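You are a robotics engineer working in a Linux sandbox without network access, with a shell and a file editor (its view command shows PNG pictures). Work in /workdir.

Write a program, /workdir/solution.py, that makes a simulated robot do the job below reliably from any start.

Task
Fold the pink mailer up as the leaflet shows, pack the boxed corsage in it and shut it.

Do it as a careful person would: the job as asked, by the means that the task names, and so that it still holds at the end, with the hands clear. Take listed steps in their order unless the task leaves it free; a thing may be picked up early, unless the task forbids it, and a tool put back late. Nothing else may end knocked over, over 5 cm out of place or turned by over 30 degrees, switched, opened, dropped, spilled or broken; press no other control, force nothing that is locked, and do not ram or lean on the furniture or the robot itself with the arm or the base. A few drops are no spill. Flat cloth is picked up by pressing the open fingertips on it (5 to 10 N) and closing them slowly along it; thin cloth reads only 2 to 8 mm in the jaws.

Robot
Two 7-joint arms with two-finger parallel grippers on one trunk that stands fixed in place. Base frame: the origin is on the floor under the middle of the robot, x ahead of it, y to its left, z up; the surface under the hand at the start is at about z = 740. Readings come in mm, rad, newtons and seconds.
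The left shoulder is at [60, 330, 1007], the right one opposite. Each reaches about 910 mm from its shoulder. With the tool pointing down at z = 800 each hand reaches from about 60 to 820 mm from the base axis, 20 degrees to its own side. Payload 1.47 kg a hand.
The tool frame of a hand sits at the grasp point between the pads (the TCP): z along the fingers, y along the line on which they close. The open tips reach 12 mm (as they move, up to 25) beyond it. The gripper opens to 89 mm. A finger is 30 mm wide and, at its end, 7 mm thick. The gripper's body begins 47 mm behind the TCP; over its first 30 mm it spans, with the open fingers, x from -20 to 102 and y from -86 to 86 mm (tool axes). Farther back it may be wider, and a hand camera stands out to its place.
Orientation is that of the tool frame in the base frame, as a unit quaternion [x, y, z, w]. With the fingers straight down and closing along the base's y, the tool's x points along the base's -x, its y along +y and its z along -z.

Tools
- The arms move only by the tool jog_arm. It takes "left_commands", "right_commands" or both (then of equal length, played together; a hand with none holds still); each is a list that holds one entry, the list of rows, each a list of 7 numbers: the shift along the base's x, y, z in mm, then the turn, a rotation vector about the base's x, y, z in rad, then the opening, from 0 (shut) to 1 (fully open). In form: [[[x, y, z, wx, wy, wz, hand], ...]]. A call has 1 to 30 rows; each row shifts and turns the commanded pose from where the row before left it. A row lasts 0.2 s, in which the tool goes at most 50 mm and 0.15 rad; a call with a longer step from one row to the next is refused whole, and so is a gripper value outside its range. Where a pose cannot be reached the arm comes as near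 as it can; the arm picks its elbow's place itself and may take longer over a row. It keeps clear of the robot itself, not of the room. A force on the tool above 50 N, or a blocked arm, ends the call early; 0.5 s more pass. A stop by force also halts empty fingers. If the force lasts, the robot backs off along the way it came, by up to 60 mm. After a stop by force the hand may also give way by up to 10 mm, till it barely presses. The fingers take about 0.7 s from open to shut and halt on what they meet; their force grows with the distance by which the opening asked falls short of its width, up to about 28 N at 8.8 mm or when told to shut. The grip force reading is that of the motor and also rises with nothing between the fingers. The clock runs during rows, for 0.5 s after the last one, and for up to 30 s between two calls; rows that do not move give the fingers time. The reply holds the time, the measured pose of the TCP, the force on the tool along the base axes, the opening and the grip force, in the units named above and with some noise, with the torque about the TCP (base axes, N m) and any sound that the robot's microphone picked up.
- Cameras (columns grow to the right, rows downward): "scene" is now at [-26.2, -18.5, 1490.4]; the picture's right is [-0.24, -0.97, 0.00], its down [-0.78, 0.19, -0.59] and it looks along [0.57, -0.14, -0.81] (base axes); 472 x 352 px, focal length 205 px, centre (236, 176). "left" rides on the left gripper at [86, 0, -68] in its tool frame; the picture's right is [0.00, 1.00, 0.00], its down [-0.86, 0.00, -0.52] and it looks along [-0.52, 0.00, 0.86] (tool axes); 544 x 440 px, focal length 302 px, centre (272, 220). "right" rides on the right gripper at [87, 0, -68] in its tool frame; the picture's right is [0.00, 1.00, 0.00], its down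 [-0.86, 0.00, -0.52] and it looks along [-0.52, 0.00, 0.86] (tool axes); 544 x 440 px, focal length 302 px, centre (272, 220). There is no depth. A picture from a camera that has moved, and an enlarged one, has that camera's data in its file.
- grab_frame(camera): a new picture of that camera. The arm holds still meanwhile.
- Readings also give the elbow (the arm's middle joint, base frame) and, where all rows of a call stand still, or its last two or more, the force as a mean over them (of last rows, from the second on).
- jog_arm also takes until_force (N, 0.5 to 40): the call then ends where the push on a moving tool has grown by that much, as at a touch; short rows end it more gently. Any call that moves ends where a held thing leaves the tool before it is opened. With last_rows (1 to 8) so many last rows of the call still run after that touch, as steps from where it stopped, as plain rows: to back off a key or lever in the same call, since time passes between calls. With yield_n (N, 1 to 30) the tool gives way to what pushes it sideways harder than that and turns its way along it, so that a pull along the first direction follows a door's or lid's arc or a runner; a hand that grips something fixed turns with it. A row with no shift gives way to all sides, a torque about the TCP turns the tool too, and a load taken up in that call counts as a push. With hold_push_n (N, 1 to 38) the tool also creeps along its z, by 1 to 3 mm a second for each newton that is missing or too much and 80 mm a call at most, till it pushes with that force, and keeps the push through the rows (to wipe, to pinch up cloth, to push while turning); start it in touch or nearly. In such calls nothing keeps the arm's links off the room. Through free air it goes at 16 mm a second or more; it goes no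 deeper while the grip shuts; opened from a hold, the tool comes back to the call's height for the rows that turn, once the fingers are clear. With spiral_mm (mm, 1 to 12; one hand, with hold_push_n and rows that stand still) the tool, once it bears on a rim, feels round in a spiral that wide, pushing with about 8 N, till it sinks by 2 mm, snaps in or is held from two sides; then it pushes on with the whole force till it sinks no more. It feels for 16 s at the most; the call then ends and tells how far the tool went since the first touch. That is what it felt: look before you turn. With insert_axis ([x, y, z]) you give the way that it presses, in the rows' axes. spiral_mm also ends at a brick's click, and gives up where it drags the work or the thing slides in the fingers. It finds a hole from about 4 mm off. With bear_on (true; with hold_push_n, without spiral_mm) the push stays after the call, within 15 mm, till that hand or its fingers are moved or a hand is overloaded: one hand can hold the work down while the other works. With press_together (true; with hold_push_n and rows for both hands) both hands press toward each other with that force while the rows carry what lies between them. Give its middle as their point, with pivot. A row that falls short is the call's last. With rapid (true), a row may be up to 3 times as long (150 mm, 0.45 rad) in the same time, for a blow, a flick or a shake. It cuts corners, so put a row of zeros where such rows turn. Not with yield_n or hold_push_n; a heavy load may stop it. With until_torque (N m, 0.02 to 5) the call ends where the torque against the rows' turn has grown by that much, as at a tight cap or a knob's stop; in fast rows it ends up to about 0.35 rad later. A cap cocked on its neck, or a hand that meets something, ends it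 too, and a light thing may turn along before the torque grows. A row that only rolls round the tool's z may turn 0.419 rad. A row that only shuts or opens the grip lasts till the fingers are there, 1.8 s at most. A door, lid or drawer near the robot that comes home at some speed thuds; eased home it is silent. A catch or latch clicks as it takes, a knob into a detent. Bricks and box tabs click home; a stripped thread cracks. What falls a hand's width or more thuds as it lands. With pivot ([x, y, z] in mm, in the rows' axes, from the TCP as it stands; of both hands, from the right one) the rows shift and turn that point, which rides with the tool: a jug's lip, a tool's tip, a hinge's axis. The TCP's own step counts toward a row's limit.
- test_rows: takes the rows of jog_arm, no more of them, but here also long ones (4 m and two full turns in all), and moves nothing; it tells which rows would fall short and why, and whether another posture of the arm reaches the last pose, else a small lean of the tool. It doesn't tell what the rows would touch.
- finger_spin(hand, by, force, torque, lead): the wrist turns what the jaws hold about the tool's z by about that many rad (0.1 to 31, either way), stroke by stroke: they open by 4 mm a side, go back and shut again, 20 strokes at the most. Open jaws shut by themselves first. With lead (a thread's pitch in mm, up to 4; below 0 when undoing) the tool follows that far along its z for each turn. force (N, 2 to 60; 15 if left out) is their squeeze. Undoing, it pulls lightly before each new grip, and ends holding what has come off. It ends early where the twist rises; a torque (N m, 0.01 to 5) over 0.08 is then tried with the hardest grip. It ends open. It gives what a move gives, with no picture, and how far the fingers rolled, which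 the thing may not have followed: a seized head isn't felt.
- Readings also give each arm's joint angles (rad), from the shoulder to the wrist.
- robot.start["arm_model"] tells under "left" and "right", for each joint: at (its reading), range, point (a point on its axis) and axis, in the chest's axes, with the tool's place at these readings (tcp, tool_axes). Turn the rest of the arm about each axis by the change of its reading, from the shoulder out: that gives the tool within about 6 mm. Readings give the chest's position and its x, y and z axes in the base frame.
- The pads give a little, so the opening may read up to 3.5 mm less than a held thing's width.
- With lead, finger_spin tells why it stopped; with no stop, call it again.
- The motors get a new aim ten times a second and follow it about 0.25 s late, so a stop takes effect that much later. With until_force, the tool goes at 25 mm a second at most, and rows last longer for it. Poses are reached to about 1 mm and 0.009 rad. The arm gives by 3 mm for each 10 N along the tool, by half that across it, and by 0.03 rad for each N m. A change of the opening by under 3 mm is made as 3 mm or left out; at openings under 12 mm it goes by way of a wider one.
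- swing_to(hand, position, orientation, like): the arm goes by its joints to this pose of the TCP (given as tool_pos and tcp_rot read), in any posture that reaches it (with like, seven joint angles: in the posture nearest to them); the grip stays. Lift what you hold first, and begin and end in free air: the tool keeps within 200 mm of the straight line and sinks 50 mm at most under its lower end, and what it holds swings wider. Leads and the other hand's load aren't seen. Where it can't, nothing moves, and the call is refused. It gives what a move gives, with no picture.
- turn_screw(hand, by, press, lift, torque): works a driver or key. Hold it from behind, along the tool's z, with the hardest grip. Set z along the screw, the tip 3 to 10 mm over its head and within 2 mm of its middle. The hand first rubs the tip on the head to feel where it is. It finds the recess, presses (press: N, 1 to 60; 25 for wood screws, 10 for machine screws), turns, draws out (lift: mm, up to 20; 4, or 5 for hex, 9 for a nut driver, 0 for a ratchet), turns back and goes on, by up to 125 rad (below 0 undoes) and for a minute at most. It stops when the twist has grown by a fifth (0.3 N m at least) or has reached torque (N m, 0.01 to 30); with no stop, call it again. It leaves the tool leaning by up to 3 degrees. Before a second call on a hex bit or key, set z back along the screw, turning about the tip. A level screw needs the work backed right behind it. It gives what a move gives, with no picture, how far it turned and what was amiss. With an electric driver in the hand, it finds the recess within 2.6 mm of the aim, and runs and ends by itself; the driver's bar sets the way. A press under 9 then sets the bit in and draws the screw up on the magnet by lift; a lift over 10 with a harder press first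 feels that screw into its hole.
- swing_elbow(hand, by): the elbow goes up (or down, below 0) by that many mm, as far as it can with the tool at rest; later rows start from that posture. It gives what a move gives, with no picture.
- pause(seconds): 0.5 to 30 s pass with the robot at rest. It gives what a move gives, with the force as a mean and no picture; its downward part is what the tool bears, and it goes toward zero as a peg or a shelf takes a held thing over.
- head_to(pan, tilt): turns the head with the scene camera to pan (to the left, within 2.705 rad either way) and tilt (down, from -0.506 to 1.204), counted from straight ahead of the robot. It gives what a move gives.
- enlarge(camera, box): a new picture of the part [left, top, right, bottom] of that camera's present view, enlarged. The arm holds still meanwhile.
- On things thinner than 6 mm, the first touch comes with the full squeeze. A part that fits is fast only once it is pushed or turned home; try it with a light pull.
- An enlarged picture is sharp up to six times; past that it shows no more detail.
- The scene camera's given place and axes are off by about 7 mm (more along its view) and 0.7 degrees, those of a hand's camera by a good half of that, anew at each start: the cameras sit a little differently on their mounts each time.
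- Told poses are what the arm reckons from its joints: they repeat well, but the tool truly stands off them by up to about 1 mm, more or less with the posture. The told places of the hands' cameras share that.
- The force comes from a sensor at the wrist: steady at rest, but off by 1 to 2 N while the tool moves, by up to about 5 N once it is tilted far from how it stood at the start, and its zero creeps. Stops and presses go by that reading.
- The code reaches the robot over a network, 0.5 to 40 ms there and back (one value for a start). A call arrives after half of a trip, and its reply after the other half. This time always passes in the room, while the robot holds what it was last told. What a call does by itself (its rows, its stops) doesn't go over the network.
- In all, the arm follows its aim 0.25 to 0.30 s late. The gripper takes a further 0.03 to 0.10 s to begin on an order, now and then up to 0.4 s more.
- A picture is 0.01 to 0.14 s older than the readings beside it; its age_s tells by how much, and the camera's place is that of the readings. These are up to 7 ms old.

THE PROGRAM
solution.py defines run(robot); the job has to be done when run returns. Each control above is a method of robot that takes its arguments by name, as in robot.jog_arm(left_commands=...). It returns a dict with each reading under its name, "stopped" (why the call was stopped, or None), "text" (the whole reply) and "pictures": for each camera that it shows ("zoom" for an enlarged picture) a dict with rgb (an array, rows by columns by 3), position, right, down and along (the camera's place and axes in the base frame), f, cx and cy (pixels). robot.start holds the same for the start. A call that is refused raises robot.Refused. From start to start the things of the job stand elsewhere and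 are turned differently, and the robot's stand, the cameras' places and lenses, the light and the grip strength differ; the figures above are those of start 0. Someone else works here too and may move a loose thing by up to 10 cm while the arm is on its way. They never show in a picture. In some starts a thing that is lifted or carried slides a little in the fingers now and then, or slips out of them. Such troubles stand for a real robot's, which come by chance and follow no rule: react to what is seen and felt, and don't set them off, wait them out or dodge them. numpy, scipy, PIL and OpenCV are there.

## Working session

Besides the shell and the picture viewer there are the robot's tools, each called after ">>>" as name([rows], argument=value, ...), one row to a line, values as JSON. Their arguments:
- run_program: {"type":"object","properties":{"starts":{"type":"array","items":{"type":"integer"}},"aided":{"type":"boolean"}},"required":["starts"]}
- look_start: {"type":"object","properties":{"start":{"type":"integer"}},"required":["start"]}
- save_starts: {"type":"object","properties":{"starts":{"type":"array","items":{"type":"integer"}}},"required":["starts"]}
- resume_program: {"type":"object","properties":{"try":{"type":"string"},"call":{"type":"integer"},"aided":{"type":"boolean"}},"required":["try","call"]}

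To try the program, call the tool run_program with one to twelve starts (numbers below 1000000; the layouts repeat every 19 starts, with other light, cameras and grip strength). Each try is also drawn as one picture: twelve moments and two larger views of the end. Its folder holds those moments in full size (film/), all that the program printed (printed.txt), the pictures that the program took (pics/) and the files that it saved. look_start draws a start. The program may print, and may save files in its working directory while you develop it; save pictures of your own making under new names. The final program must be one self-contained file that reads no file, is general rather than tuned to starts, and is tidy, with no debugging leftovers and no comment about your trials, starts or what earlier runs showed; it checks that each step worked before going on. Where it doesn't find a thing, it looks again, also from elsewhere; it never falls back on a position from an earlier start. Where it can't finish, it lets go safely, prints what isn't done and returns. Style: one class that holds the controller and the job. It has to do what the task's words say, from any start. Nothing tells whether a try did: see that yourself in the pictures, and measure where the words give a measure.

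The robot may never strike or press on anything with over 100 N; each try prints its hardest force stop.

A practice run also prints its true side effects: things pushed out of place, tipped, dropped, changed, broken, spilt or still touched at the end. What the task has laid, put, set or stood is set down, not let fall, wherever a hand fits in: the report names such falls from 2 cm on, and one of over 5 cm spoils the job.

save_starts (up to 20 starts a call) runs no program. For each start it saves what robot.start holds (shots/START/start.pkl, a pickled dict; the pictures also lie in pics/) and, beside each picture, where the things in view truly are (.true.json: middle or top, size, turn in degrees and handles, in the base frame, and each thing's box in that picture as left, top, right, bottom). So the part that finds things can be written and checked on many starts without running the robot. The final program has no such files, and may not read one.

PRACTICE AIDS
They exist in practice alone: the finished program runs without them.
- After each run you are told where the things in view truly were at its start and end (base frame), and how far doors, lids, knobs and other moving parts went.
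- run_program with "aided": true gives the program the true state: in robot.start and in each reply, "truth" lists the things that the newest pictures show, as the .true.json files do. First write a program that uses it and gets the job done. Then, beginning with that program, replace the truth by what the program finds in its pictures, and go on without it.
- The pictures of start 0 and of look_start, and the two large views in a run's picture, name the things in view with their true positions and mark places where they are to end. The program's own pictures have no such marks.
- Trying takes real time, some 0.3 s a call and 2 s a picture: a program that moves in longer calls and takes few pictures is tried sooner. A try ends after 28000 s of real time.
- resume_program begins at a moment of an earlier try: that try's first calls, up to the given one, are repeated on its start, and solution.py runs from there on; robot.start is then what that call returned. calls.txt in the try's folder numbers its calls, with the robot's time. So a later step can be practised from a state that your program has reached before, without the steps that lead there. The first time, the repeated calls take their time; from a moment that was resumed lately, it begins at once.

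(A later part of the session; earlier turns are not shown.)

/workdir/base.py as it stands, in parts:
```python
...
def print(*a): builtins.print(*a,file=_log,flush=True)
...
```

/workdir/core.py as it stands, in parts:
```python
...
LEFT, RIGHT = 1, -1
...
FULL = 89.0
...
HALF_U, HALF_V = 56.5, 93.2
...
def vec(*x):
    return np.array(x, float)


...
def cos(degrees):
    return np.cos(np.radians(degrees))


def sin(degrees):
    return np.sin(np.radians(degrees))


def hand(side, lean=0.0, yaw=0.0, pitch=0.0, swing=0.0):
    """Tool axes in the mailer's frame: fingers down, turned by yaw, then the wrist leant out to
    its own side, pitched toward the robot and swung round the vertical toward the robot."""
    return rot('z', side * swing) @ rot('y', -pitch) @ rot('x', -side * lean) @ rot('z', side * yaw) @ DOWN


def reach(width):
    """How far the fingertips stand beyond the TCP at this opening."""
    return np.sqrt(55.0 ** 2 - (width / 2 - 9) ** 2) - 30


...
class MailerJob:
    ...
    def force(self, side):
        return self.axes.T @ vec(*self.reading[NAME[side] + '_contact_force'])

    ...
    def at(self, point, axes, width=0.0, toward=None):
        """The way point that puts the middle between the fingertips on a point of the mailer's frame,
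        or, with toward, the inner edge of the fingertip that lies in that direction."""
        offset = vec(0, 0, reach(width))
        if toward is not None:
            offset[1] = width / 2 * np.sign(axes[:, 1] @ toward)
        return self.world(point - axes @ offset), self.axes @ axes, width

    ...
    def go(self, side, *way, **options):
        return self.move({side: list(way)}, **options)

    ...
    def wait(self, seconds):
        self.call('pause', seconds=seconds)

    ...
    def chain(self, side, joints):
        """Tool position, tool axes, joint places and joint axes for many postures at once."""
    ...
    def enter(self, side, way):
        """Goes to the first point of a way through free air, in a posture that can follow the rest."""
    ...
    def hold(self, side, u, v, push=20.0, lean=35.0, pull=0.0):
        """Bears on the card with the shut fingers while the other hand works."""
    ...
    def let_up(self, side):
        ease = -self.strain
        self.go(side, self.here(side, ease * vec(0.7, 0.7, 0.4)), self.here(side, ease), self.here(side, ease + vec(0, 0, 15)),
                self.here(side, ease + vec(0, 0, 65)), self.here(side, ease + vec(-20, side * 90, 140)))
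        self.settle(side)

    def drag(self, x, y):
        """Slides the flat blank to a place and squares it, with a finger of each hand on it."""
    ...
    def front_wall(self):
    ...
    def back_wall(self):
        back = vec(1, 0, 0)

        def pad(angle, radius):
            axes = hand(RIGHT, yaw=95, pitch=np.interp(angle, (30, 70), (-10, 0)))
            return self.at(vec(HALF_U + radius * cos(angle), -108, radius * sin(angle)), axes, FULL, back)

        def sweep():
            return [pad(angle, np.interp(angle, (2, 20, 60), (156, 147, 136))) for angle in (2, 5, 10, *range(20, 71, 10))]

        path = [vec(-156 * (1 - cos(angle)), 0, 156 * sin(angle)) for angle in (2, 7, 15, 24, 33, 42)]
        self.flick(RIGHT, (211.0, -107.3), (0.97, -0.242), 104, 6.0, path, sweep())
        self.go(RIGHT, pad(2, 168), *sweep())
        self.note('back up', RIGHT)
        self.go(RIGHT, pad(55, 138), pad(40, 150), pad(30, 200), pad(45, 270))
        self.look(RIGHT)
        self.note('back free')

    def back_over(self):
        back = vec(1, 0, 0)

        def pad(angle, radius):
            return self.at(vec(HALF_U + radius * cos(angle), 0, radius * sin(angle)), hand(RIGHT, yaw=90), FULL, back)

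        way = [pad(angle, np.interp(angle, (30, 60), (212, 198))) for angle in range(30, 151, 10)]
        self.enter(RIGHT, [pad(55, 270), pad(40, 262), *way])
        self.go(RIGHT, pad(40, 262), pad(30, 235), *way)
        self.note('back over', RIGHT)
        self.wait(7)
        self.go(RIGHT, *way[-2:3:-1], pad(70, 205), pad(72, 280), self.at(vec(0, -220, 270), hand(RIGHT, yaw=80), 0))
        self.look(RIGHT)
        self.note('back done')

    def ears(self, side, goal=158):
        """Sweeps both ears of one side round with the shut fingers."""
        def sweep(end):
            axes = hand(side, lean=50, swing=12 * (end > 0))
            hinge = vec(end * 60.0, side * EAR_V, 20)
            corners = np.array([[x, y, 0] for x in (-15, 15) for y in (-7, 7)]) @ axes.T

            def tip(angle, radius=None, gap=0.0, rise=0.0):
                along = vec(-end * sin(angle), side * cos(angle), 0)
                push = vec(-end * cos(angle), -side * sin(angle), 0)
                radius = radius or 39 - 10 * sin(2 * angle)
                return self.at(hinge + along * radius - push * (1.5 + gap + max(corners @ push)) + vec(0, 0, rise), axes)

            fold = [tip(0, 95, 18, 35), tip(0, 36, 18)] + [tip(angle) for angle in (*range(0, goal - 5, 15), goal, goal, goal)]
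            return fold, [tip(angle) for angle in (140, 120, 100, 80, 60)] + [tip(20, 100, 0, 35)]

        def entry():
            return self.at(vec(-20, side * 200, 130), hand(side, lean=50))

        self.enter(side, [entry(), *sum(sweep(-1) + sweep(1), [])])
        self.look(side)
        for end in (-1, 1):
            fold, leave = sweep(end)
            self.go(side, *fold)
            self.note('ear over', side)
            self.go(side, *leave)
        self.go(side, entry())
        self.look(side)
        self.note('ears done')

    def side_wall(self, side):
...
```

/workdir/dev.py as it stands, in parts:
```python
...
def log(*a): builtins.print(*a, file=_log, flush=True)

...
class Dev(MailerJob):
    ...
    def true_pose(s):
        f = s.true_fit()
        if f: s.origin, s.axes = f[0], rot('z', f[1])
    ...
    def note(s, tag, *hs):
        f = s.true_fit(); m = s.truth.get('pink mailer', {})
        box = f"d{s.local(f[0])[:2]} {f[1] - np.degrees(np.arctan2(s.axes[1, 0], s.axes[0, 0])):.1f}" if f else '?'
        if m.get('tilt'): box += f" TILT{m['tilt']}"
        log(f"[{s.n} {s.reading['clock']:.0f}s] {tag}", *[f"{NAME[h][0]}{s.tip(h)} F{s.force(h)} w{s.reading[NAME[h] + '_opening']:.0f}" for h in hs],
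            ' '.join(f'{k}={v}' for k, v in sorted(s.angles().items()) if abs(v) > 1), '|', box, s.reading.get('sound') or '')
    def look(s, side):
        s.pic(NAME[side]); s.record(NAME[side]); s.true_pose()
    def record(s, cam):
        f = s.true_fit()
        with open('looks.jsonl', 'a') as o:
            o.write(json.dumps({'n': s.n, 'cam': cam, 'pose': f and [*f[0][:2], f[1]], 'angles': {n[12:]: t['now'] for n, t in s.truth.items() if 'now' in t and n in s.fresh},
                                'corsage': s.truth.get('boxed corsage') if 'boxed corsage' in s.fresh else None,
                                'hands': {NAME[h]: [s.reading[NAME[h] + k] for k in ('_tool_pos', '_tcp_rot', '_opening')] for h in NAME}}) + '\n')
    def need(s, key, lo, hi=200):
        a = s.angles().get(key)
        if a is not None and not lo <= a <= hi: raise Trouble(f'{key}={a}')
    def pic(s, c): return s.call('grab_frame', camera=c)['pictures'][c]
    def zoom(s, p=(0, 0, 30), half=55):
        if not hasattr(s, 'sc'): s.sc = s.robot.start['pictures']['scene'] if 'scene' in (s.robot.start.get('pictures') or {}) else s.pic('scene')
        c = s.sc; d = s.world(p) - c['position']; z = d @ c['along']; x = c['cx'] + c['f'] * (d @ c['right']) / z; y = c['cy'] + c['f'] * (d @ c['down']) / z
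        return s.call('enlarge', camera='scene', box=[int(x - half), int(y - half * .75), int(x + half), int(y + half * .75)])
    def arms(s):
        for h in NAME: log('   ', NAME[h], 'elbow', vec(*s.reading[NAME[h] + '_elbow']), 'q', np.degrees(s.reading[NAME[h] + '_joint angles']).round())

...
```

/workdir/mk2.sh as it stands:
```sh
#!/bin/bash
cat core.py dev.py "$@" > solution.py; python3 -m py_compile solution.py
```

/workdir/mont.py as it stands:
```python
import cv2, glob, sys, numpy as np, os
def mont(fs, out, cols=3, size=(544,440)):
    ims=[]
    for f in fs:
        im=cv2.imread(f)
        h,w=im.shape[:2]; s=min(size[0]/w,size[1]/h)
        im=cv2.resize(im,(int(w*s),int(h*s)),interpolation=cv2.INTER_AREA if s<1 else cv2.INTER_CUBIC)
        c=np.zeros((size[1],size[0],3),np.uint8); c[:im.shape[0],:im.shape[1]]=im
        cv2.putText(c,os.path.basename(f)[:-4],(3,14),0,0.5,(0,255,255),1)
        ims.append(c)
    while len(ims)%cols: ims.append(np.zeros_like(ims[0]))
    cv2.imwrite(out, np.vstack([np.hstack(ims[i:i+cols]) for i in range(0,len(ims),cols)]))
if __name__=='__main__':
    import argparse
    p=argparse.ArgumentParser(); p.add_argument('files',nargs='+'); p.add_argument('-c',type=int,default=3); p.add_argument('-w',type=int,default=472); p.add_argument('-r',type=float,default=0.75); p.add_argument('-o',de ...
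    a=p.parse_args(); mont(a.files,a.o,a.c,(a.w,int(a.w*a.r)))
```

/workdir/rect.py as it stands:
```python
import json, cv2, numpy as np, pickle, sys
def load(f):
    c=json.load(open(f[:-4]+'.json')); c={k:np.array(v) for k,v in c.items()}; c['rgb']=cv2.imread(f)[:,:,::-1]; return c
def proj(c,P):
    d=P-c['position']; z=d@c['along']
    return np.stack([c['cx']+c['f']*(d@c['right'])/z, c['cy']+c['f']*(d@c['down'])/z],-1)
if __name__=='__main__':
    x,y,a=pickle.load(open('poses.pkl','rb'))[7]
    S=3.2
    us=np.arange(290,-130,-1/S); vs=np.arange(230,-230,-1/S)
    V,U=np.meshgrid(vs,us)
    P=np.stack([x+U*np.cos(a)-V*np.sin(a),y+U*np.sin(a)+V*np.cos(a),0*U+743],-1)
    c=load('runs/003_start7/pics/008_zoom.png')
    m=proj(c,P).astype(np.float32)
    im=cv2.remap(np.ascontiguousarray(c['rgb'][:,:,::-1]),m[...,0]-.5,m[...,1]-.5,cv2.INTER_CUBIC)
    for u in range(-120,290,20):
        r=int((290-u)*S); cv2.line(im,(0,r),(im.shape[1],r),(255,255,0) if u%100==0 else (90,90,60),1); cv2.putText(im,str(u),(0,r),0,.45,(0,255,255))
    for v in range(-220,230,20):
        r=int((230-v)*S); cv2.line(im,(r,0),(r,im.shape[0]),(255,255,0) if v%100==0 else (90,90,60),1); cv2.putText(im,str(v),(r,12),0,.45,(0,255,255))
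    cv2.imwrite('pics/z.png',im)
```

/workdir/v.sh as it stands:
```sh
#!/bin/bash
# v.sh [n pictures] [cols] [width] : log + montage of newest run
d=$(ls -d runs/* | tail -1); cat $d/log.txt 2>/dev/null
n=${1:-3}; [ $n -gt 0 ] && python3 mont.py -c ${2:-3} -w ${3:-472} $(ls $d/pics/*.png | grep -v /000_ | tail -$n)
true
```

View /workdir/pics/z.png

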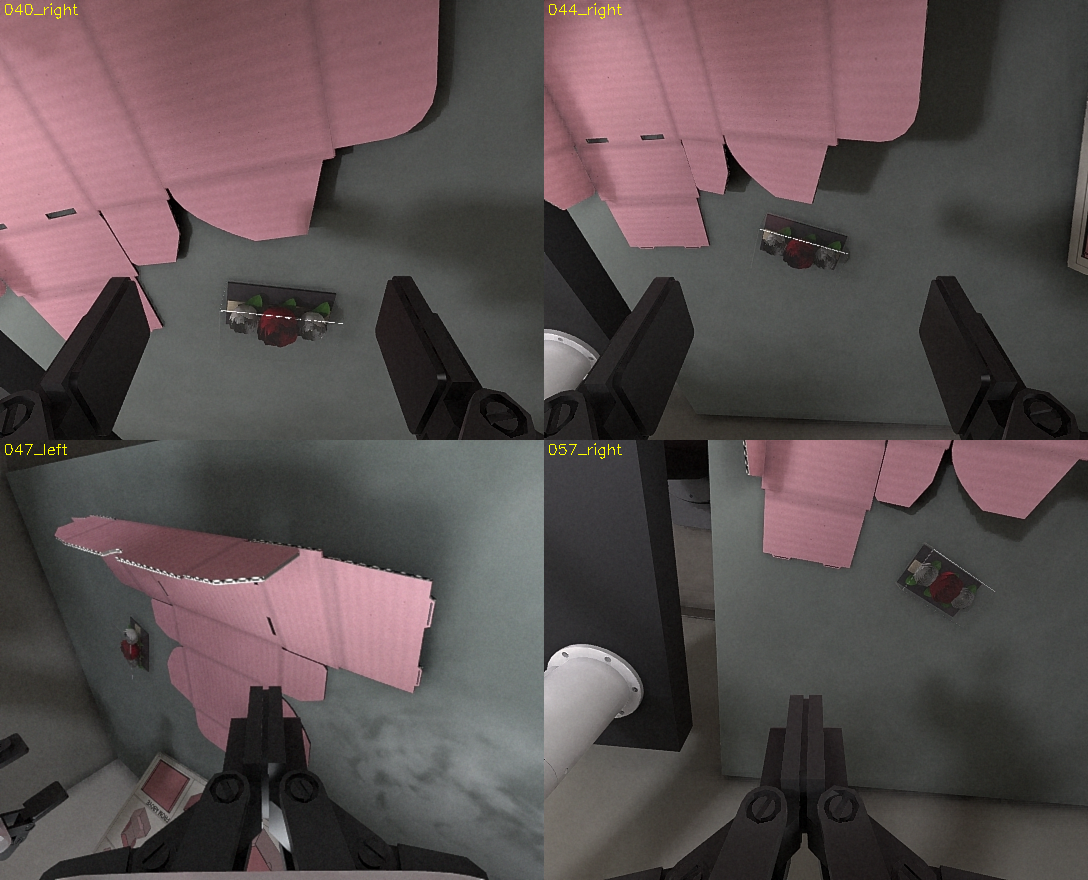

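```bash
cd /workdir && python3 - <<'E'
from rect import *
c=load('runs/021_start3/pics/047_left.png')
im=cv2.resize(np.ascontiguousarray(c['rgb'][:,:,::-1]),None,fx=2,fy=2,interpolation=cv2.INTER_CUBIC)
for (x,y,a),col in (((350,97.8,-2.5),(0,255,0)),((355.2,97.6,-2.5),(0,255,255))):
    a=np.radians(a)
    for poly in ([(-58,93),(-58,152),(-54.5,159),(-51,216.5),(51,216.5),(54.5,159),(58,152),(58,93)],[(18,84.5),(41,84.5),(41,89),(18,89),(18,84.5)]):
        p=np.array(poly,float); P=np.c_[x+p[:,0]*np.cos(a)-p[:,1]*np.sin(a),y+p[:,0]*np.sin(a)+p[:,1]*np.cos(a),np.full(len(p),743)]
        cv2.polylines(im,[(proj(c,P)*2*16).astype(np.int32)],False,col,1,cv2.LINE_AA,4)
cv2.imwrite('pics/z.png',im[150:600,400:950])
E
cat runs/021_start3/calls.txt | tail -16; cat runs/021_start3/printed.txt | head -20
```

```text
29 53.8 s jog_arm
30 54.8 s jog_arm
31 54.8 s grab_frame
32 57.8 s jog_arm
33 59.6 s jog_arm
34 59.6 s grab_frame
35 62.0 s jog_arm
36 62.9 s jog_arm
37 62.9 s grab_frame
38 64.5 s jog_arm
39 66.6 s jog_arm
40 68.5 s jog_arm
41 72.5 s jog_arm
42 80.0 s pause
43 84.7 s jog_arm
44 84.8 s grab_frame
```

View /workdir/pics/z.png

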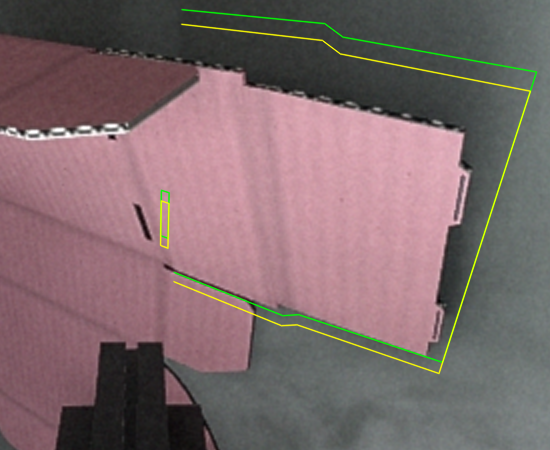

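```bash
cd /workdir && cat runs/021_start3/pics/047_left.json; echo; cat runs/021_start3/pics/044_right.json; echo; python3 - <<'E'
import json
from core import *
for l in open('runs/021_start3/looks.jsonl'):
    d=json.loads(l); print(d['n'],d['cam'],d['hands'][d['cam']])
    p,q,w=d['hands'][d['cam']]; R=Rotation.from_quat(q).as_matrix(); print(' cam',np.array(p)+R@[86,0,-68],' tip',np.array(p)+R@[0,0,reach(w)])
E
```

```text
{"position": [274.4, 346.2, 947.7], "right": [0.033, 0.7677, -0.64], "down": [0.8683, 0.295, 0.3988], "along": [0.495, -0.5688, -0.6568], "f": 302.2, "cx": 272.0, "cy": 220.0, "age_s": 0.107}
{"position": [568.9, 70.5, 1016.1], "right": [0.9862, -0.1294, -0.1028], "down": [-0.0575, -0.8519, 0.5206], "along": [-0.1549, -0.5075, -0.8476], "f": 302.2, "cx": 272.0, "cy": 220.0, "age_s": 0.095}
34 right [[550.3, -15.6, 947.7], [0.75, 0.659, -0.038, -0.037], 88.9]
 cam [ 568.51986927   69.31902112 1014.608865  ]  tip [549.02488253 -15.53470457 935.7166976 ]
37 left [[359.1, 298.4, 896.0], [0.019, 0.94, -0.34, -0.006], 0.0]
 cam [274.81457497 345.29179339 948.1260668 ]  tip [358.51270424 282.89315911 877.35396617]
44 right [[347.3, -121.2, 1033.8], [0.658, 0.753, -0.001, -0.001], 0.0]
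 cam [ 335.96374259  -35.96324908 1101.8160684 ]  tip [ 347.23154041 -121.20460926 1009.54145717]
```

```bash
cd /workdir && python3 - <<'E'
from rect import *
for f,pose in (('047_left',(350,97.8,-2.5)),('044_right',(350,97.8,-2.5)),('057_right',(350,97.8,-2.5))):
    c=load('runs/021_start3/pics/%s.png'%f)
    x,y,a=pose; a=np.radians(a); S=1.2
    us=np.arange(290,-130,-1/S); vs=np.arange(230,-230,-1/S)
    V,U=np.meshgrid(vs,us)
    P=np.stack([x+U*np.cos(a)-V*np.sin(a),y+U*np.sin(a)+V*np.cos(a),0*U+743],-1)
    m=proj(c,P).astype(np.float32)
    im=cv2.remap(np.ascontiguousarray(c['rgb'][:,:,::-1]),m[...,0]-.5,m[...,1]-.5,cv2.INTER_CUBIC)
    for s in (1,-1):
      for poly in ([(-58,93),(-58,152),(-54.5,159),(-51,216.5),(51,216.5),(54.5,159),(58,152),(58,93)],[(18,84.5),(41,84.5),(41,89),(18,89),(18,84.5)]):
        p=np.array(poly,float)*[1,s]; cv2.polylines(im,[(np.c_[230-p[:,1],290-p[:,0]]*S*16).astype(np.int32)],False,(0,255,0),1,cv2.LINE_AA,4)
    cv2.imwrite('pics/r_%s.png'%f,im)
E
python3 mont.py -c 3 -w 500 -r 0.92 pics/r_0*.png; rm pics/r_0*
```

```text
(no output)
```

View /workdir/pics/z.png

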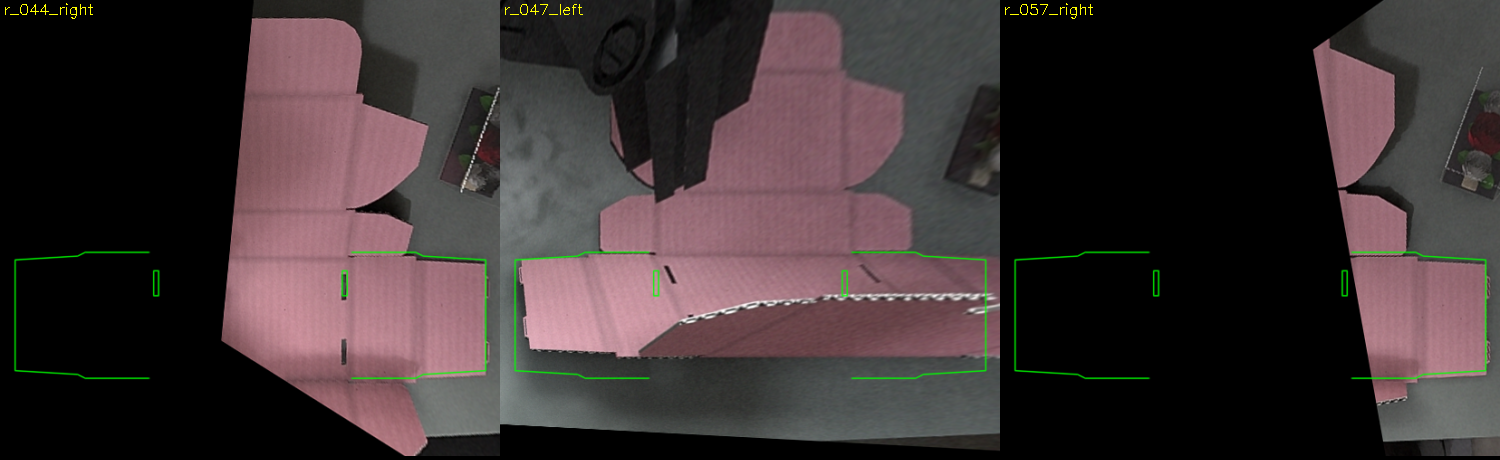

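```bash
cd /workdir && python3 - <<'E'
c=open('core.py').read()
c=c.replace("for angle in (2, 5, 10, *range(20, 71, 10))]","for angle in (2, 5, 10, *range(20, 81, 10), 88)]")
c=c.replace("self.go(RIGHT, pad(55, 138), pad(40, 150), pad(30, 200), pad(45, 270))","self.go(RIGHT, pad(70, 136), pad(55, 138), pad(40, 150), pad(30, 200), pad(45, 270))")
a=c.index("    def back_over(self):"); b=c.index("    def ears(self")
c=c[:a]+'''    def back_over(self):
        back = vec(1, 0, 0)

        def pad(angle, out=0.0, up=0.0):
            inward = max(angle, 90)
            point = vec(HALF_U + 221 * cos(angle) - 20 * cos(inward) + out, 0, 221 * sin(angle) - 20 * sin(inward) + up)
            return self.at(point, hand(RIGHT, yaw=90), FULL, back)

        way = [pad(angle) for angle in range(30, 151, 10)]
        self.enter(RIGHT, [pad(27, 0, 110), pad(27, 10), *way])
        self.look(RIGHT)
        self.go(RIGHT, pad(27, 12, 50), pad(27, 10), *way)
        self.note('back over', RIGHT)
        self.wait(7)
        self.go(RIGHT, *way[-2:3:-1], pad(70), pad(72, 0, 80), self.at(vec(0, -220, 270), hand(RIGHT, yaw=80), 0))
        self.look(RIGHT)
        self.note('back done')

'''+c[b:]
open('core.py','w').write(c)
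E
cat > t1.py <<'E'
START=0
def main(j):
    j.drag(345,100); j.note('after drag'); j.true_pose()
    j.hold(LEFT,20,30,35,pull=3)
    j.front_wall(); j.need('fw',70)
    j.go(RIGHT,j.at(vec(-40,-170,140),hand(RIGHT,yaw=90),FULL))
    j.back_wall(); j.need('bw',20)
    j.let_up(LEFT)
    j.hold(LEFT,0,135,20,40)
    j.back_over(); j.need('bw',65)
    j.let_up(LEFT); j.zoom(); j.record('zoom')
    j.hold(RIGHT,0,-20,20,30); j.arms()
    j.ears(LEFT); j.arms()
    j.let_up(RIGHT)
    j.hold(LEFT,0,38,25,20); j.arms()
    j.ears(RIGHT); j.arms(); j.need('rfe',55); j.need('rbe',55)
    j.side_wall(RIGHT); j.arms()
E
./mk2.sh t1.py
```

```text
(no output)
```

>>> run_program(starts=[3], aided=true)

```text
start 3: the program ran to its end; ended at 61 s after 31 calls; force stops 1, the hardest at 50 N; side effects: mailer is still touched; mailer right dust is still touched; picture: runs/022_start3/film.png
truly, at the start (base frame, mm): pink mailer middle [344.0, 89.0, 741.0], turned -97.0 degrees; boxed corsage middle [502.0, -124.0, 757.0], turned 157.0 degrees; pink mailer inside top [348.0, 88.0, 743.0], turned -97.0 degrees; pink mailer right back ear middle [413.0, -36.0, 741.0], turned to 0.0 degrees (shut 90.0, open 0.0); pink mailer right lid wing middle [501.0, -35.0, 741.0], turned to 0.0 degrees (shut 90.0, open 0.0); pink mailer right inner wall middle [320.0, -98.0, 741.0], turned to 0.0 degrees (shut 90.0, open 0.0); pink mailer right wall top middle [324.0, -66.0, 741.0], turned to 0.0 degrees (shut 90.0, open 0.0); pink mailer right outer wall middle [328.0, -33.0, 741.0], turned to -0.0 degrees (shut 90.0, open 0.0); pink mailer left inner wall middle [367.0, 275.0, 741.0], turned to 0.0 degrees (shut 90.0, open 0.0); pink mailer left wall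 top middle [363.0, 243.0, 741.0], turned to 0.0 degrees (shut 90.0, open 0.0); pink mailer left outer wall middle [359.0, 211.0, 741.0], turned to -0.0 degrees (shut 90.0, open 0.0); pink mailer left back ear middle [442.0, 192.0, 741.0], turned to 0.0 degrees (shut 90.0, open 0.0); pink mailer left front ear middle [274.0, 213.0, 741.0], turned to -0.0 degrees (shut 90.0, open 0.0); pink mailer lid middle [513.0, 67.0, 741.0], turned to -0.0 degrees (shut 90.0, open 0.0); pink mailer back wall middle [429.0, 78.0, 741.0], turned to -0.0 degrees (shut 90.0, open 0.0); pink mailer left lid wing middle [527.0, 170.0, 741.0], turned to 0.0 degrees (shut 90.0, open 0.0)
truly, at the end (base frame, mm): pink mailer middle [347.0, 99.0, 741.0], turned -95.0 degrees; boxed corsage middle [502.0, -124.0, 757.0], turned 157.0 degrees; pink mailer inside top [351.0, 99.0, 743.0], turned -95.0 degrees; pink mailer right lid wing middle [412.0, -10.0, 854.0], turned to 2.9 degrees (shut 90.0, open 0.0); pink mailer back wall middle [411.0, 94.0, 770.0], turned to 75.5 degrees (shut 90.0, open 0.0); pink mailer left back ear middle [420.0, 208.0, 769.0], turned to 0.0 degrees (shut 90.0, open 0.0); pink mailer left outer wall middle [357.0, 222.0, 742.0], turned to 0.5 degrees (shut 90.0, open 0.0); pink mailer front wall middle [285.0, 104.0, 770.0], turned to 80.0 degrees (shut 90.0, open 0.0); pink mailer left front ear middle [295.0, 219.0, 769.0], turned to -1.1 degrees (shut 90.0, open 0.0); pink mailer lid middle [422.0, 93.0, 853.0], turned to 10.2 degrees (shut 90.0, open 0.0); pink mailer left wall top middle [360.0, 255.0, 742.0], turned to -0.1 degrees (shut 90.0, open 0.0); pink mailer left lid wing middle [431.0, 196.0, 854.0], turned to -1.5 degrees (shut 90.0, open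 0.0); pink mailer right back ear middle [401.0, -20.0, 769.0], turned to 0.0 degrees (shut 90.0, open 0.0); pink mailer tuck flap middle [428.0, 93.0, 934.0], turned to 0.0 degrees (shut 90.0, open 0.0); pink mailer left inner wall middle [363.0, 287.0, 742.0], turned to 0.1 degrees (shut 90.0, open 0.0); pink mailer right outer wall middle [337.0, -23.0, 742.0], turned to 0.1 degrees (shut 90.0, open 0.0)
truly, parts that move: pink mailer right back ear turns from 90 (shut) to 0 (open) degrees: 0 at the start, 0 to 0 on the way, 0 at the end; pink mailer right lid wing turns from 90 (shut) to 0 (open) degrees: 0 at the start, 0 to 3.4 on the way, 2.9 at the end; pink mailer right inner wall turns from 90 (shut) to 0 (open) degrees: 0 at the start, 0 to 0.3 on the way, 0.3 at the end; pink mailer right wall top turns from 90 (shut) to 0 (open) degrees: 0 at the start, -0.3 to 0 on the way, -0.3 at the end; pink mailer right outer wall turns from 90 (shut) to 0 (open) degrees: -0 at the start, -0 to 0.6 on the way, 0.1 at the end; pink mailer left inner wall turns from 90 (shut) to 0 (open) degrees: 0 at the start, 0 to 0.2 on the way, 0.1 at the end; pink mailer left wall top turns from 90 (shut) to 0 (open) degrees: 0 at the start, -0.1 to 0 on the way, -0.1 at the end; pink mailer left outer wall turns from 90 (shut) to 0 (open) degrees: -0 at the start, -0 to 0.5 on the way, 0.5 at the end
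```

```bash
cd /workdir; ./v.sh 6 3 420
```

```text
[1 2s] plan right stay 2.65 best 0.16 [  1. -28.  37. 138.  18.  66. -73.]  | d[0.1 0.1] -0.1 
[4 8s] drag down l[  0.2 180.4   3.3] F[-1.7  0.4  6. ] w0 r[  -1.3 -179.6    3. ] F[-4.2 -2.3 10.8] w0  | d[ 0.3 -0. ] -0.4 
[5 9s] dragged l[-19.5 189.    3.6] F[ 2.5 -1.7  5.6] w0 r[  21.1 -166.7    3. ] F[-3.1 -3.3 10.5] w0  | d[ 4.9 10.1] 4.6 
[6 11s] after drag  | d[ 4.6 -1.6] -2.2 
[6 11s] plan left stay 4.64 best 0.05 [ -5. -20.  10. 153.  48.  56. 151.]  | d[0. 0.] 0.0 
[11 21s] hold l[19.9 29.7  4.5] F[-0.8 -0.  34.6] w0  | d[0. 0.] 0.0 
[11 21s] plan right stay 1.14 best 0.50 [-37. -12.  98. 130.  13.  49. -35.]  | d[0. 0.] 0.0 
[17 30s] flicked 0.0 r[-39.9 -34.5  51.1] F[-6.2 -1.8  3.1] w89 fw=56 | d[2.6 0.1] 0.9 
[18 31s] released fw=24 | d[2.6 0.1] 0.9 
[19 35s] front over r[ 23.4 -53.2  40.6] F[-2.6  0.2  5.9] w89 fw=136 lfe=-2 rfe=-2 | d[ 2.6 -0.1] 1.1 
[22 45s] front done fw=80 | d[0. 0.] 0.0 
[23 47s] plan right stay 1.01 best 0.00 [ 10.  27.  29.  98. -13.  59. -32.] fw=80 | d[0. 0.] 0.0 
[29 56s] flicked 1.1 r[124.6 -96.  108.1] F[ 4.7 -0.5  1.2] w89 bw=33 fw=80 lid=14 rlw=3 | d[-0.8  0.2] -0.4 
[30 57s] released bw=8 fw=80 lid=-2 | d[-0.6  0.2] -0.4 
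STOP 31 stopped in row 14 (left hand): the force on the tool passed its limit at 50 N (the readings are from after the stop); th
    left elbow [ 143.   311.8 1291.8] q [  1.   7.  19. 153.  76.  32. 126.]
    right elbow [ 110.2 -289.9 1298. ] q [  9.   3.  37. 129.  -2.  50. -36.]
TROUBLE stop
[31 60s] end l[17.3 30.3  5.8] F[-2.3  0.2  5.1] w0 r[  22.9 -105.7  134.5] F[ 1.5 -0.6 -0.7] w89 bw=76 fw=80 lid=10 llw=-2 rlw=3 | d[-5.2  0.9] -3.7 
```

```bash
cd /workdir && grep -i "stopped" -A3 runs/022_start3/printed.txt | head; python3 - <<'E'
from core import *
import pickle
class R: start=pickle.load(open('shots/3/start.pkl','rb'))
j=MailerJob(R)
np.set_printoptions(precision=0,suppress=True)
for side,q in ((LEFT,[-5,-20,10,153,48,56,151]),(LEFT,[1,7,19,153,76,32,126]),(RIGHT,[9,3,37,129,-2,50,-36])):
    t,a,p,ax=j.chain(side,np.radians([q])); print(t[0],p[0][[2,3,4,6]].tolist() and p[0][[2,3,4,6]])
E
python3 mont.py -c 2 -w 640 runs/022_start3/film/0[59]*.png runs/022_start3/film/1[01]*.png
```

```text
[375. 191. 898.] [[ -40.  321. 1282.]
 [   9.  317. 1300.]
 [ 312.  304. 1122.]
 [ 378.  276. 1022.]]
[364. 142. 761.] [[  96.  329. 1298.]
 [ 145.  312. 1292.]
 [ 321.  235.  998.]
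 [ 367.  228.  884.]]
[368. -12. 881.] [[  75. -328. 1300.]
 [ 111. -290. 1297.]
 [ 322.  -65. 1129.]
 [ 371.  -10. 1030.]]
```

View /workdir/runs/022_start3/film.png

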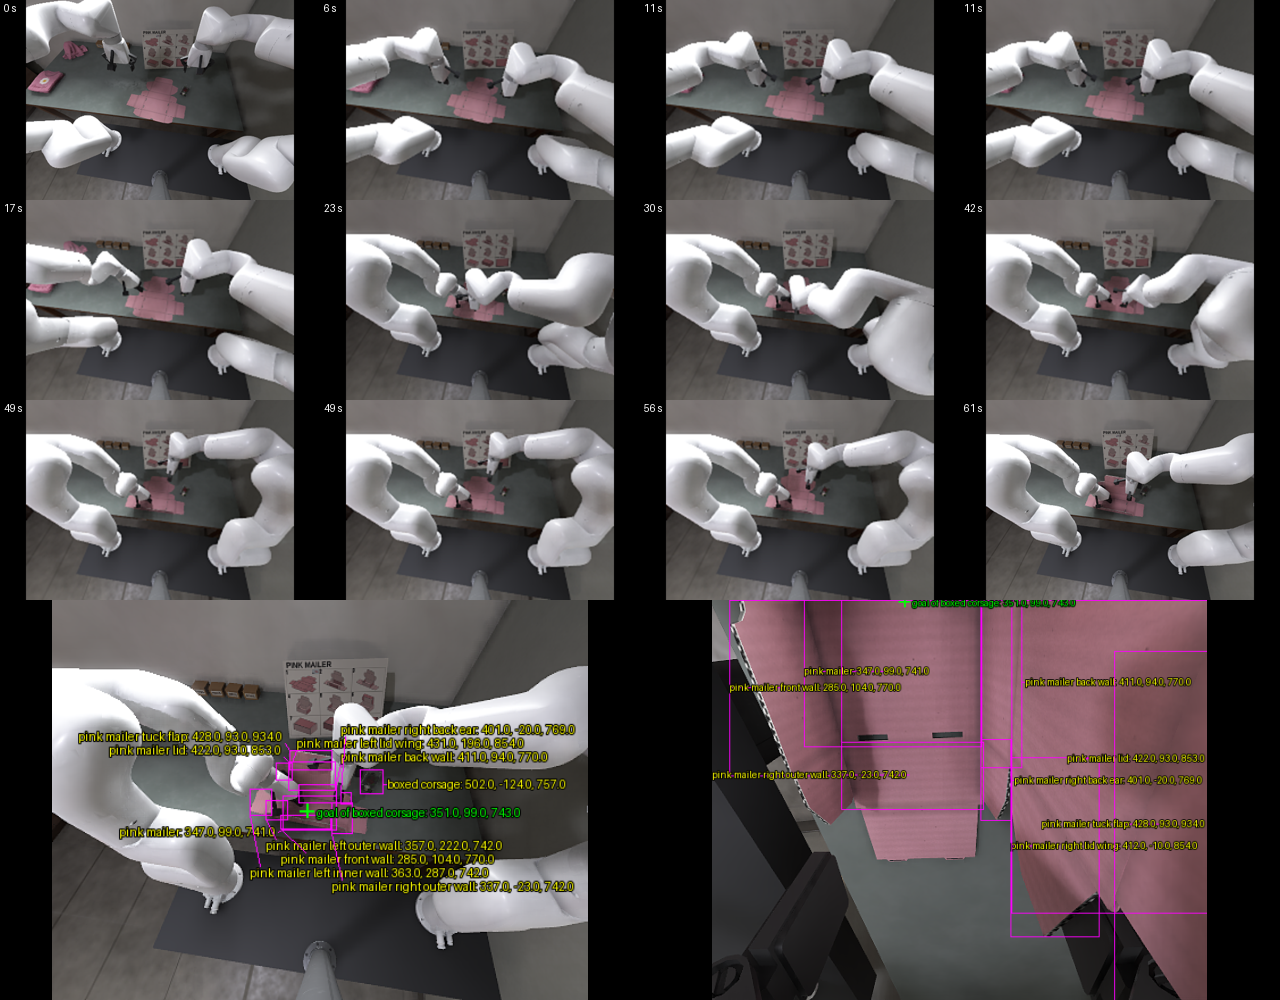

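```bash
cd /workdir && cat > t2.py <<'E'
START=30
def main(j):
    j.strain=vec(-7.2,1.4,-13.3); j.width[RIGHT]=FULL; j.width[LEFT]=0
    j.pic('right'); j.true_pose(); j.note('start',LEFT,RIGHT)
    back=vec(1,0,0)
    def pad(angle, radius=None, lean=0):
        radius = radius or np.interp(angle, (2, 20, 60), (156, 147, 136))
        axes = hand(RIGHT, yaw=95, pitch=np.interp(angle, (30, 70), (-10, 0)), lean=lean)
        return j.at(vec(HALF_U + radius * cos(angle), -108, radius * sin(angle)), axes, FULL, back)
    j.go(RIGHT, pad(2,168), *[pad(a) for a in (2,5,10,20,30,40,50,60,70)]); j.note('70',LEFT,RIGHT); j.arms()
    for a in (74,78,82,86):
        j.go(RIGHT,pad(a)); j.note(str(a),LEFT,RIGHT); log(j.reading['left_wrist_torque'], np.degrees(j.reading['left_joint angles']))
        if j.force(LEFT)[2]>40: break
    j.go(RIGHT, pad(70, 136), pad(55, 138), pad(40, 150), pad(30, 200), pad(45, 270)); j.look(RIGHT); j.note('free',LEFT)
    j.let_up(LEFT); j.note('up')
    j.hold(LEFT,0,135,20,40)
    j.back_over(); j.need('bw',65)
    j.let_up(LEFT); j.zoom(); j.record('zoom')
    j.hold(RIGHT,0,-20,20,30); j.arms()
    j.ears(LEFT); j.arms()
    j.let_up(RIGHT)
    j.hold(LEFT,0,38,25,20); j.arms()
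    j.ears(RIGHT); j.arms(); j.need('rfe',55); j.need('rbe',55)
    j.side_wall(RIGHT); j.arms()
E
./mk2.sh t2.py
```

```text
(no output)
```

>>> resume_program(try="020_start3", call=30, aided=true)

```text
start 3: the program ran to its end; ended at 62 s after 7 calls; force stops 1, the hardest at 50 N; side effects: mailer is still touched; picture: runs/023_start3/film.png
truly, at the start (base frame, mm): pink mailer middle [344.0, 89.0, 741.0], turned -97.0 degrees; boxed corsage middle [502.0, -124.0, 757.0], turned 157.0 degrees; pink mailer inside top [348.0, 88.0, 743.0], turned -97.0 degrees; pink mailer right back ear middle [413.0, -36.0, 741.0], turned to 0.0 degrees (shut 90.0, open 0.0); pink mailer right lid wing middle [501.0, -35.0, 741.0], turned to 0.0 degrees (shut 90.0, open 0.0); pink mailer right inner wall middle [320.0, -98.0, 741.0], turned to 0.0 degrees (shut 90.0, open 0.0); pink mailer right wall top middle [324.0, -66.0, 741.0], turned to 0.0 degrees (shut 90.0, open 0.0); pink mailer right outer wall middle [328.0, -33.0, 741.0], turned to -0.0 degrees (shut 90.0, open 0.0); pink mailer left inner wall middle [367.0, 275.0, 741.0], turned to 0.0 degrees (shut 90.0, open 0.0); pink mailer left wall top middle [363.0, 243.0, 741.0], turned to 0.0 degrees (shut 90.0, open 0.0); pink mailer left outer wall middle [359.0, 211.0, 741.0], turned to -0.0 degrees (shut 90.0, open 0.0); pink mailer left back ear middle [442.0, 192.0, 741.0], turned to 0.0 degrees (shut 90.0, open 0.0); pink mailer left front ear middle [274.0, 213.0, 741.0], turned to -0.0 degrees (shut 90.0, open 0.0); pink mailer lid middle [513.0, 67.0, 741.0], turned to -0.0 degrees (shut 90.0, open 0.0); pink mailer back wall middle [429.0, 78.0, 741.0], turned to -0.0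 degrees (shut 90.0, open 0.0); pink mailer left lid wing middle [527.0, 170.0, 741.0], turned to 0.0 degrees (shut 90.0, open 0.0)
truly, at the end (base frame, mm): pink mailer middle [344.0, 103.0, 741.0], turned -95.0 degrees; boxed corsage middle [502.0, -124.0, 757.0], turned 157.0 degrees; pink mailer inside top [348.0, 103.0, 743.0], turned -95.0 degrees; pink mailer right lid wing middle [486.0, -14.0, 804.0], turned to 1.4 degrees (shut 90.0, open 0.0); pink mailer back wall middle [426.0, 95.0, 756.0], turned to 29.3 degrees (shut 90.0, open 0.0); pink mailer left back ear middle [436.0, 210.0, 755.0], turned to 0.0 degrees (shut 90.0, open 0.0); pink mailer left outer wall middle [356.0, 226.0, 741.0], turned to 0.0 degrees (shut 90.0, open 0.0); pink mailer front wall middle [283.0, 109.0, 770.0], turned to 79.6 degrees (shut 90.0, open 0.0); pink mailer lid middle [496.0, 89.0, 803.0], turned to 7.7 degrees (shut 90.0, open 0.0); pink mailer tuck flap middle [560.0, 83.0, 852.0], turned to -0.0 degrees (shut 90.0, open 0.0); pink mailer left front ear middle [293.0, 223.0, 769.0], turned to -1.1 degrees (shut 90.0, open 0.0); pink mailer right back ear middle [414.0, -19.0, 755.0], turned to 0.0 degrees (shut 90.0, open 0.0); pink mailer left lid wing middle [506.0, 192.0, 803.0], turned to -1.3 degrees (shut 90.0, open 0.0); pink mailer left inner wall middle [362.0, 290.0, 742.0], turned to 0.1 degrees (shut 90.0, open 0.0); pink mailer right outer wall middle [333.0, -19.0, 742.0], turned to 0.1 degrees (shut 90.0, open 0.0); pink mailer right front ear middle [272.0, -5.0, 769.0], turned to -1.1 degrees (shut 90.0, open 0.0)
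truly, parts that move: pink mailer right back ear turns from 90 (shut) to 0 (open) degrees: 0 at the start, 0 to 0 on the way, 0 at the end; pink mailer right lid wing turns from 90 (shut) to 0 (open) degrees: 0 at the start, 0 to 13.1 on the way, 1.4 at the end; pink mailer right inner wall turns from 90 (shut) to 0 (open) degrees: 0 at the start, 0 to 0 on the way, 0 at the end; pink mailer right wall top turns from 90 (shut) to 0 (open) degrees: 0 at the start, -0.3 to 0 on the way, -0.3 at the end; pink mailer right outer wall turns from 90 (shut) to 0 (open) degrees: -0 at the start, -0 to 0.1 on the way, 0.1 at the end; pink mailer left inner wall turns from 90 (shut) to 0 (open) degrees: 0 at the start, 0 to 0.1 on the way, 0.1 at the end; pink mailer left wall top turns from 90 (shut) to 0 (open) degrees: 0 at the start, 0 to 0 on the way, 0 at the end; pink mailer left outer wall turns from 90 (shut) to 0 (open) degrees: -0 at the start, -0 to 0.1 on the way, 0 at the end
```

```bash
cd /workdir; ./v.sh 6 3 420
```

```text
[31 55s] start l[34.  29.7  4.5] F[ 0.3 -0.2 35.4] w0 r[ 183. -100.  106.] F[0.2 0.7 0.4] w89 bw=7 fw=80 lid=-2 | d[0. 0.] -0.0 
[32 58s] 70 l[34.  29.7  4.5] F[ 0.3 -0.1 34.6] w0 r[  59.5 -103.6  127.8] F[ 2.7 -0.3  0.9] w89 bw=65 fw=80 lid=12 llw=-4 rlw=4 | d[0. 0.] -0.0 
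    left elbow [ 157.   314.1 1288. ] q [ -1.   9.  19. 149.  73.  33. 127.]
    right elbow [ 137.1 -287.  1291.1] q [  9.   8.  34. 125.  -6.  49. -35.]
[33 59s] 74 l[33.9 29.7  4.5] F[-1.5  0.5 36. ] w0 r[  51.1 -104.3  129.9] F[ 4.4  0.6 -0.4] w89 bw=65 fw=80 lid=16 llw=-8 rlw=9 | d[-0.2 -0. ] -0.0 
[-0.19, -0.19, 0.01] [ -0.5   9.2  19.1 149.6  73.8  32.3 126.5]
[34 59s] 78 l[33.7 29.6  4.7] F[-3.3  0.5 35.6] w0 r[  42.9 -105.   131.2] F[ 6.6  0.5 -2.1] w89 bw=64 fw=80 lid=21 llw=-6 rlw=11 | d[-1.2  0.3] -0.6 
[-0.23, -0.43, 0.05] [ -0.5   9.   19.2 149.9  74.7  32.1 125.5]
[35 60s] 82 l[32.2 29.7  4.4] F[-4.1  0.  33.6] w0 r[  33.8 -106.4  131.9] F[ 7.  -1.6 -2.6] w89 bw=64 fw=80 lid=23 llw=-4 rlw=13 | d[-3.5  1.3] -2.5 
[-0.09, -0.49, -0.1] [ -0.4   8.8  19.3 150.1  74.4  31.9 125.7]
OFF 36 right [ 2.5 -3.3 -2.9] 0.012 [ 6.4 -2.6 -3.9] []
[36 61s] 86 l[30.1 30.   4.6] F[-7.3  1.1 36. ] w0 r[  24.1 -107.5  132.7] F[ 6.4 -2.6 -3.9] w89 bw=64 fw=80 lid=25 llw=-3 rlw=13 | d[-6.5  2.7] -4.5 
[-0.03, -0.49, -0.09] [ -0.3   8.6  19.3 150.3  74.1  32.  125.9]
STOP 37 stopped in row 5 (left hand): the force on the tool passed its limit at 50 N (the readings are from after the stop); the
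    left elbow [ 153.2  313.9 1288.9] q [ -1.   9.  19. 150.  72.  34. 128.]
    right elbow [ 224.  -277.9 1249.9] q [  9.  26.  30. 104.  -9.  59. -41.]
TROUBLE stop
[37 62s] end l[31.1 30.3  6. ] F[ 0.6 -0.9  1.4] w0 r[ 139.5 -102.9  103.5] F[ 2.8  0.6 -0.1] w89 bw=29 fw=80 lid=8 | d[-6.   5.1] -2.7 
```

```bash
cd /workdir
python3 - <<'E'
c=open('core.py').read()
c=c.replace("for angle in (2, 5, 10, *range(20, 81, 10), 88)]","for angle in (2, 5, 10, *range(20, 71, 10), 77)]")
c=c.replace("""        self.note('back up', RIGHT)
""","""        self.note('back up', RIGHT)
        self.wait(2)
""")
open('core.py','w').write(c)
E
sed -i 's/j.hold(LEFT,20,30,35,pull=3)/j.hold(LEFT,15,30,35,pull=3)/' t1.py
python3 - <<'E'
t=open('/workdir/t2.py').read()
a=t.index("    j.go(RIGHT, pad(2,168)"); b=t.index("    j.go(RIGHT, pad(70, 136)")
t=t[:a]+"    j.go(RIGHT, pad(2,168), *[pad(a) for a in (2,5,10,20,30,40,50,60,67)]); j.note('70',LEFT,RIGHT); j.wait(4)\n"+t[b:].replace("pad(70, 136), ","")
open('/workdir/t2.py','w').write(t)
E
./mk2.sh t2.py
```

```text
(no output)
```

>>> resume_program(try="020_start3", call=30, aided=true)

```text
start 3: the program ran to its end; ended at 174 s after 61 calls; force stops 0; side effects: mailer is still touched; mailer left front ear is still touched; mailer right side is still touched; mailer right inner is still touched; picture: runs/024_start3/film.png
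truly, at the start (base frame, mm): pink mailer middle [344.0, 89.0, 741.0], turned -97.0 degrees; boxed corsage middle [502.0, -124.0, 757.0], turned 157.0 degrees; pink mailer inside top [348.0, 88.0, 743.0], turned -97.0 degrees; pink mailer right back ear middle [413.0, -36.0, 741.0], turned to 0.0 degrees (shut 90.0, open 0.0); pink mailer right lid wing middle [501.0, -35.0, 741.0], turned to 0.0 degrees (shut 90.0, open 0.0); pink mailer right inner wall middle [320.0, -98.0, 741.0], turned to 0.0 degrees (shut 90.0, open 0.0); pink mailer right wall top middle [324.0, -66.0, 741.0], turned to 0.0 degrees (shut 90.0, open 0.0); pink mailer right outer wall middle [328.0, -33.0, 741.0], turned to -0.0 degrees (shut 90.0, open 0.0); pink mailer left inner wall middle [367.0, 275.0, 741.0], turned to 0.0 degrees (shut 90.0, open 0.0); pink mailer left wall top middle [363.0, 243.0, 741.0], turned to 0.0 degrees (shut 90.0, open 0.0); pink mailer left outer wall middle [359.0, 211.0, 741.0], turned to -0.0 degrees (shut 90.0, open 0.0); pink mailer left back ear middle [442.0, 192.0, 741.0], turned to 0.0 degrees (shut 90.0, open 0.0); pink mailer left front ear middle [274.0, 213.0, 741.0], turned to -0.0 degrees (shut 90.0, open 0.0); pink mailer lid middle [513.0, 67.0, 741.0], turned to -0.0 degrees (shut 90.0, open 0.0); pink mailer back wall middle [429.0, 78.0, 741.0], turned to -0.0 degrees (shut 90.0, open 0.0); pink mailer left lid wing middle [527.0, 170.0, 741.0], turned to 0.0 degrees (shut 90.0, open 0.0)
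truly, at the end (base frame, mm): pink mailer middle [351.0, 99.0, 741.0], turned -93.0 degrees; boxed corsage middle [502.0, -124.0, 757.0], turned 157.0 degrees; pink mailer inside top [355.0, 98.0, 743.0], turned -93.0 degrees; pink mailer right inner wall middle [348.0, 25.0, 782.0], turned to 115.7 degrees (shut 90.0, open 0.0); pink mailer right wall top middle [347.0, 7.0, 804.0], turned to 30.1 degrees (shut 90.0, open 0.0); pink mailer right outer wall middle [347.0, 5.0, 771.0], turned to 89.6 degrees (shut 90.0, open 0.0); pink mailer right back ear middle [387.0, 7.0, 775.0], turned to 89.4 degrees (shut 90.0, open 0.0); pink mailer right front ear middle [308.0, 10.0, 775.0], turned to 89.5 degrees (shut 90.0, open 0.0); pink mailer left back ear middle [396.0, 190.0, 775.0], turned to 82.4 degrees (shut 90.0, open 0.0); pink mailer left front ear middle [316.0, 194.0, 775.0], turned to 80.5 degrees (shut 90.0, open 0.0); pink mailer back wall middle [416.0, 96.0, 770.0], turned to 74.3 degrees (shut 90.0, open 0.0); pink mailer front wall middle [288.0, 101.0, 770.0], turned to 76.5 degrees (shut 90.0, open 0.0); pink mailer left outer wall middle [357.0, 221.0, 742.0], turned to 0.0 degrees (shut 90.0, open 0.0); pink mailer right lid wing middle [427.0, -9.0, 853.0], turned to 1.3 degrees (shut 90.0, open 0.0); pink mailer left wall top middle [358.0, 254.0, 742.0], turned to 1.0 degrees (shut 90.0, open 0.0); pink mailer lid middle [432.0, 95.0, 853.0], turned to 6.7 degrees (shut 90.0, open 0.0)
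truly, parts that move: pink mailer right back ear turns from 90 (shut) to 0 (open) degrees: 0 at the start, -1.1 to 153.3 on the way, 89.4 at the end; pink mailer right lid wing turns from 90 (shut) to 0 (open) degrees: 0 at the start, 0 to 3.5 on the way, 1.3 at the end; pink mailer right inner wall turns from 90 (shut) to 0 (open) degrees: 0 at the start, 0 to 121 on the way, 115.7 at the end; pink mailer right wall top turns from 90 (shut) to 0 (open) degrees: 0 at the start, -0.3 to 30.1 on the way, 30.1 at the end; pink mailer right outer wall turns from 90 (shut) to 0 (open) degrees: -0 at the start, -0 to 90.7 on the way, 89.6 at the end; pink mailer left inner wall turns from 90 (shut) to 0 (open) degrees: 0 at the start, 0 to 0.1 on the way, 0.1 at the end; pink mailer left wall top turns from 90 (shut) to 0 (open) degrees: 0 at the start, -0.1 to 1 on the way, 1 at the end; pink mailer left outer wall turns from 90 (shut) to 0 (open) degrees: -0 at the start, -0.1 to 0.1 on the way, 0 at the end
```

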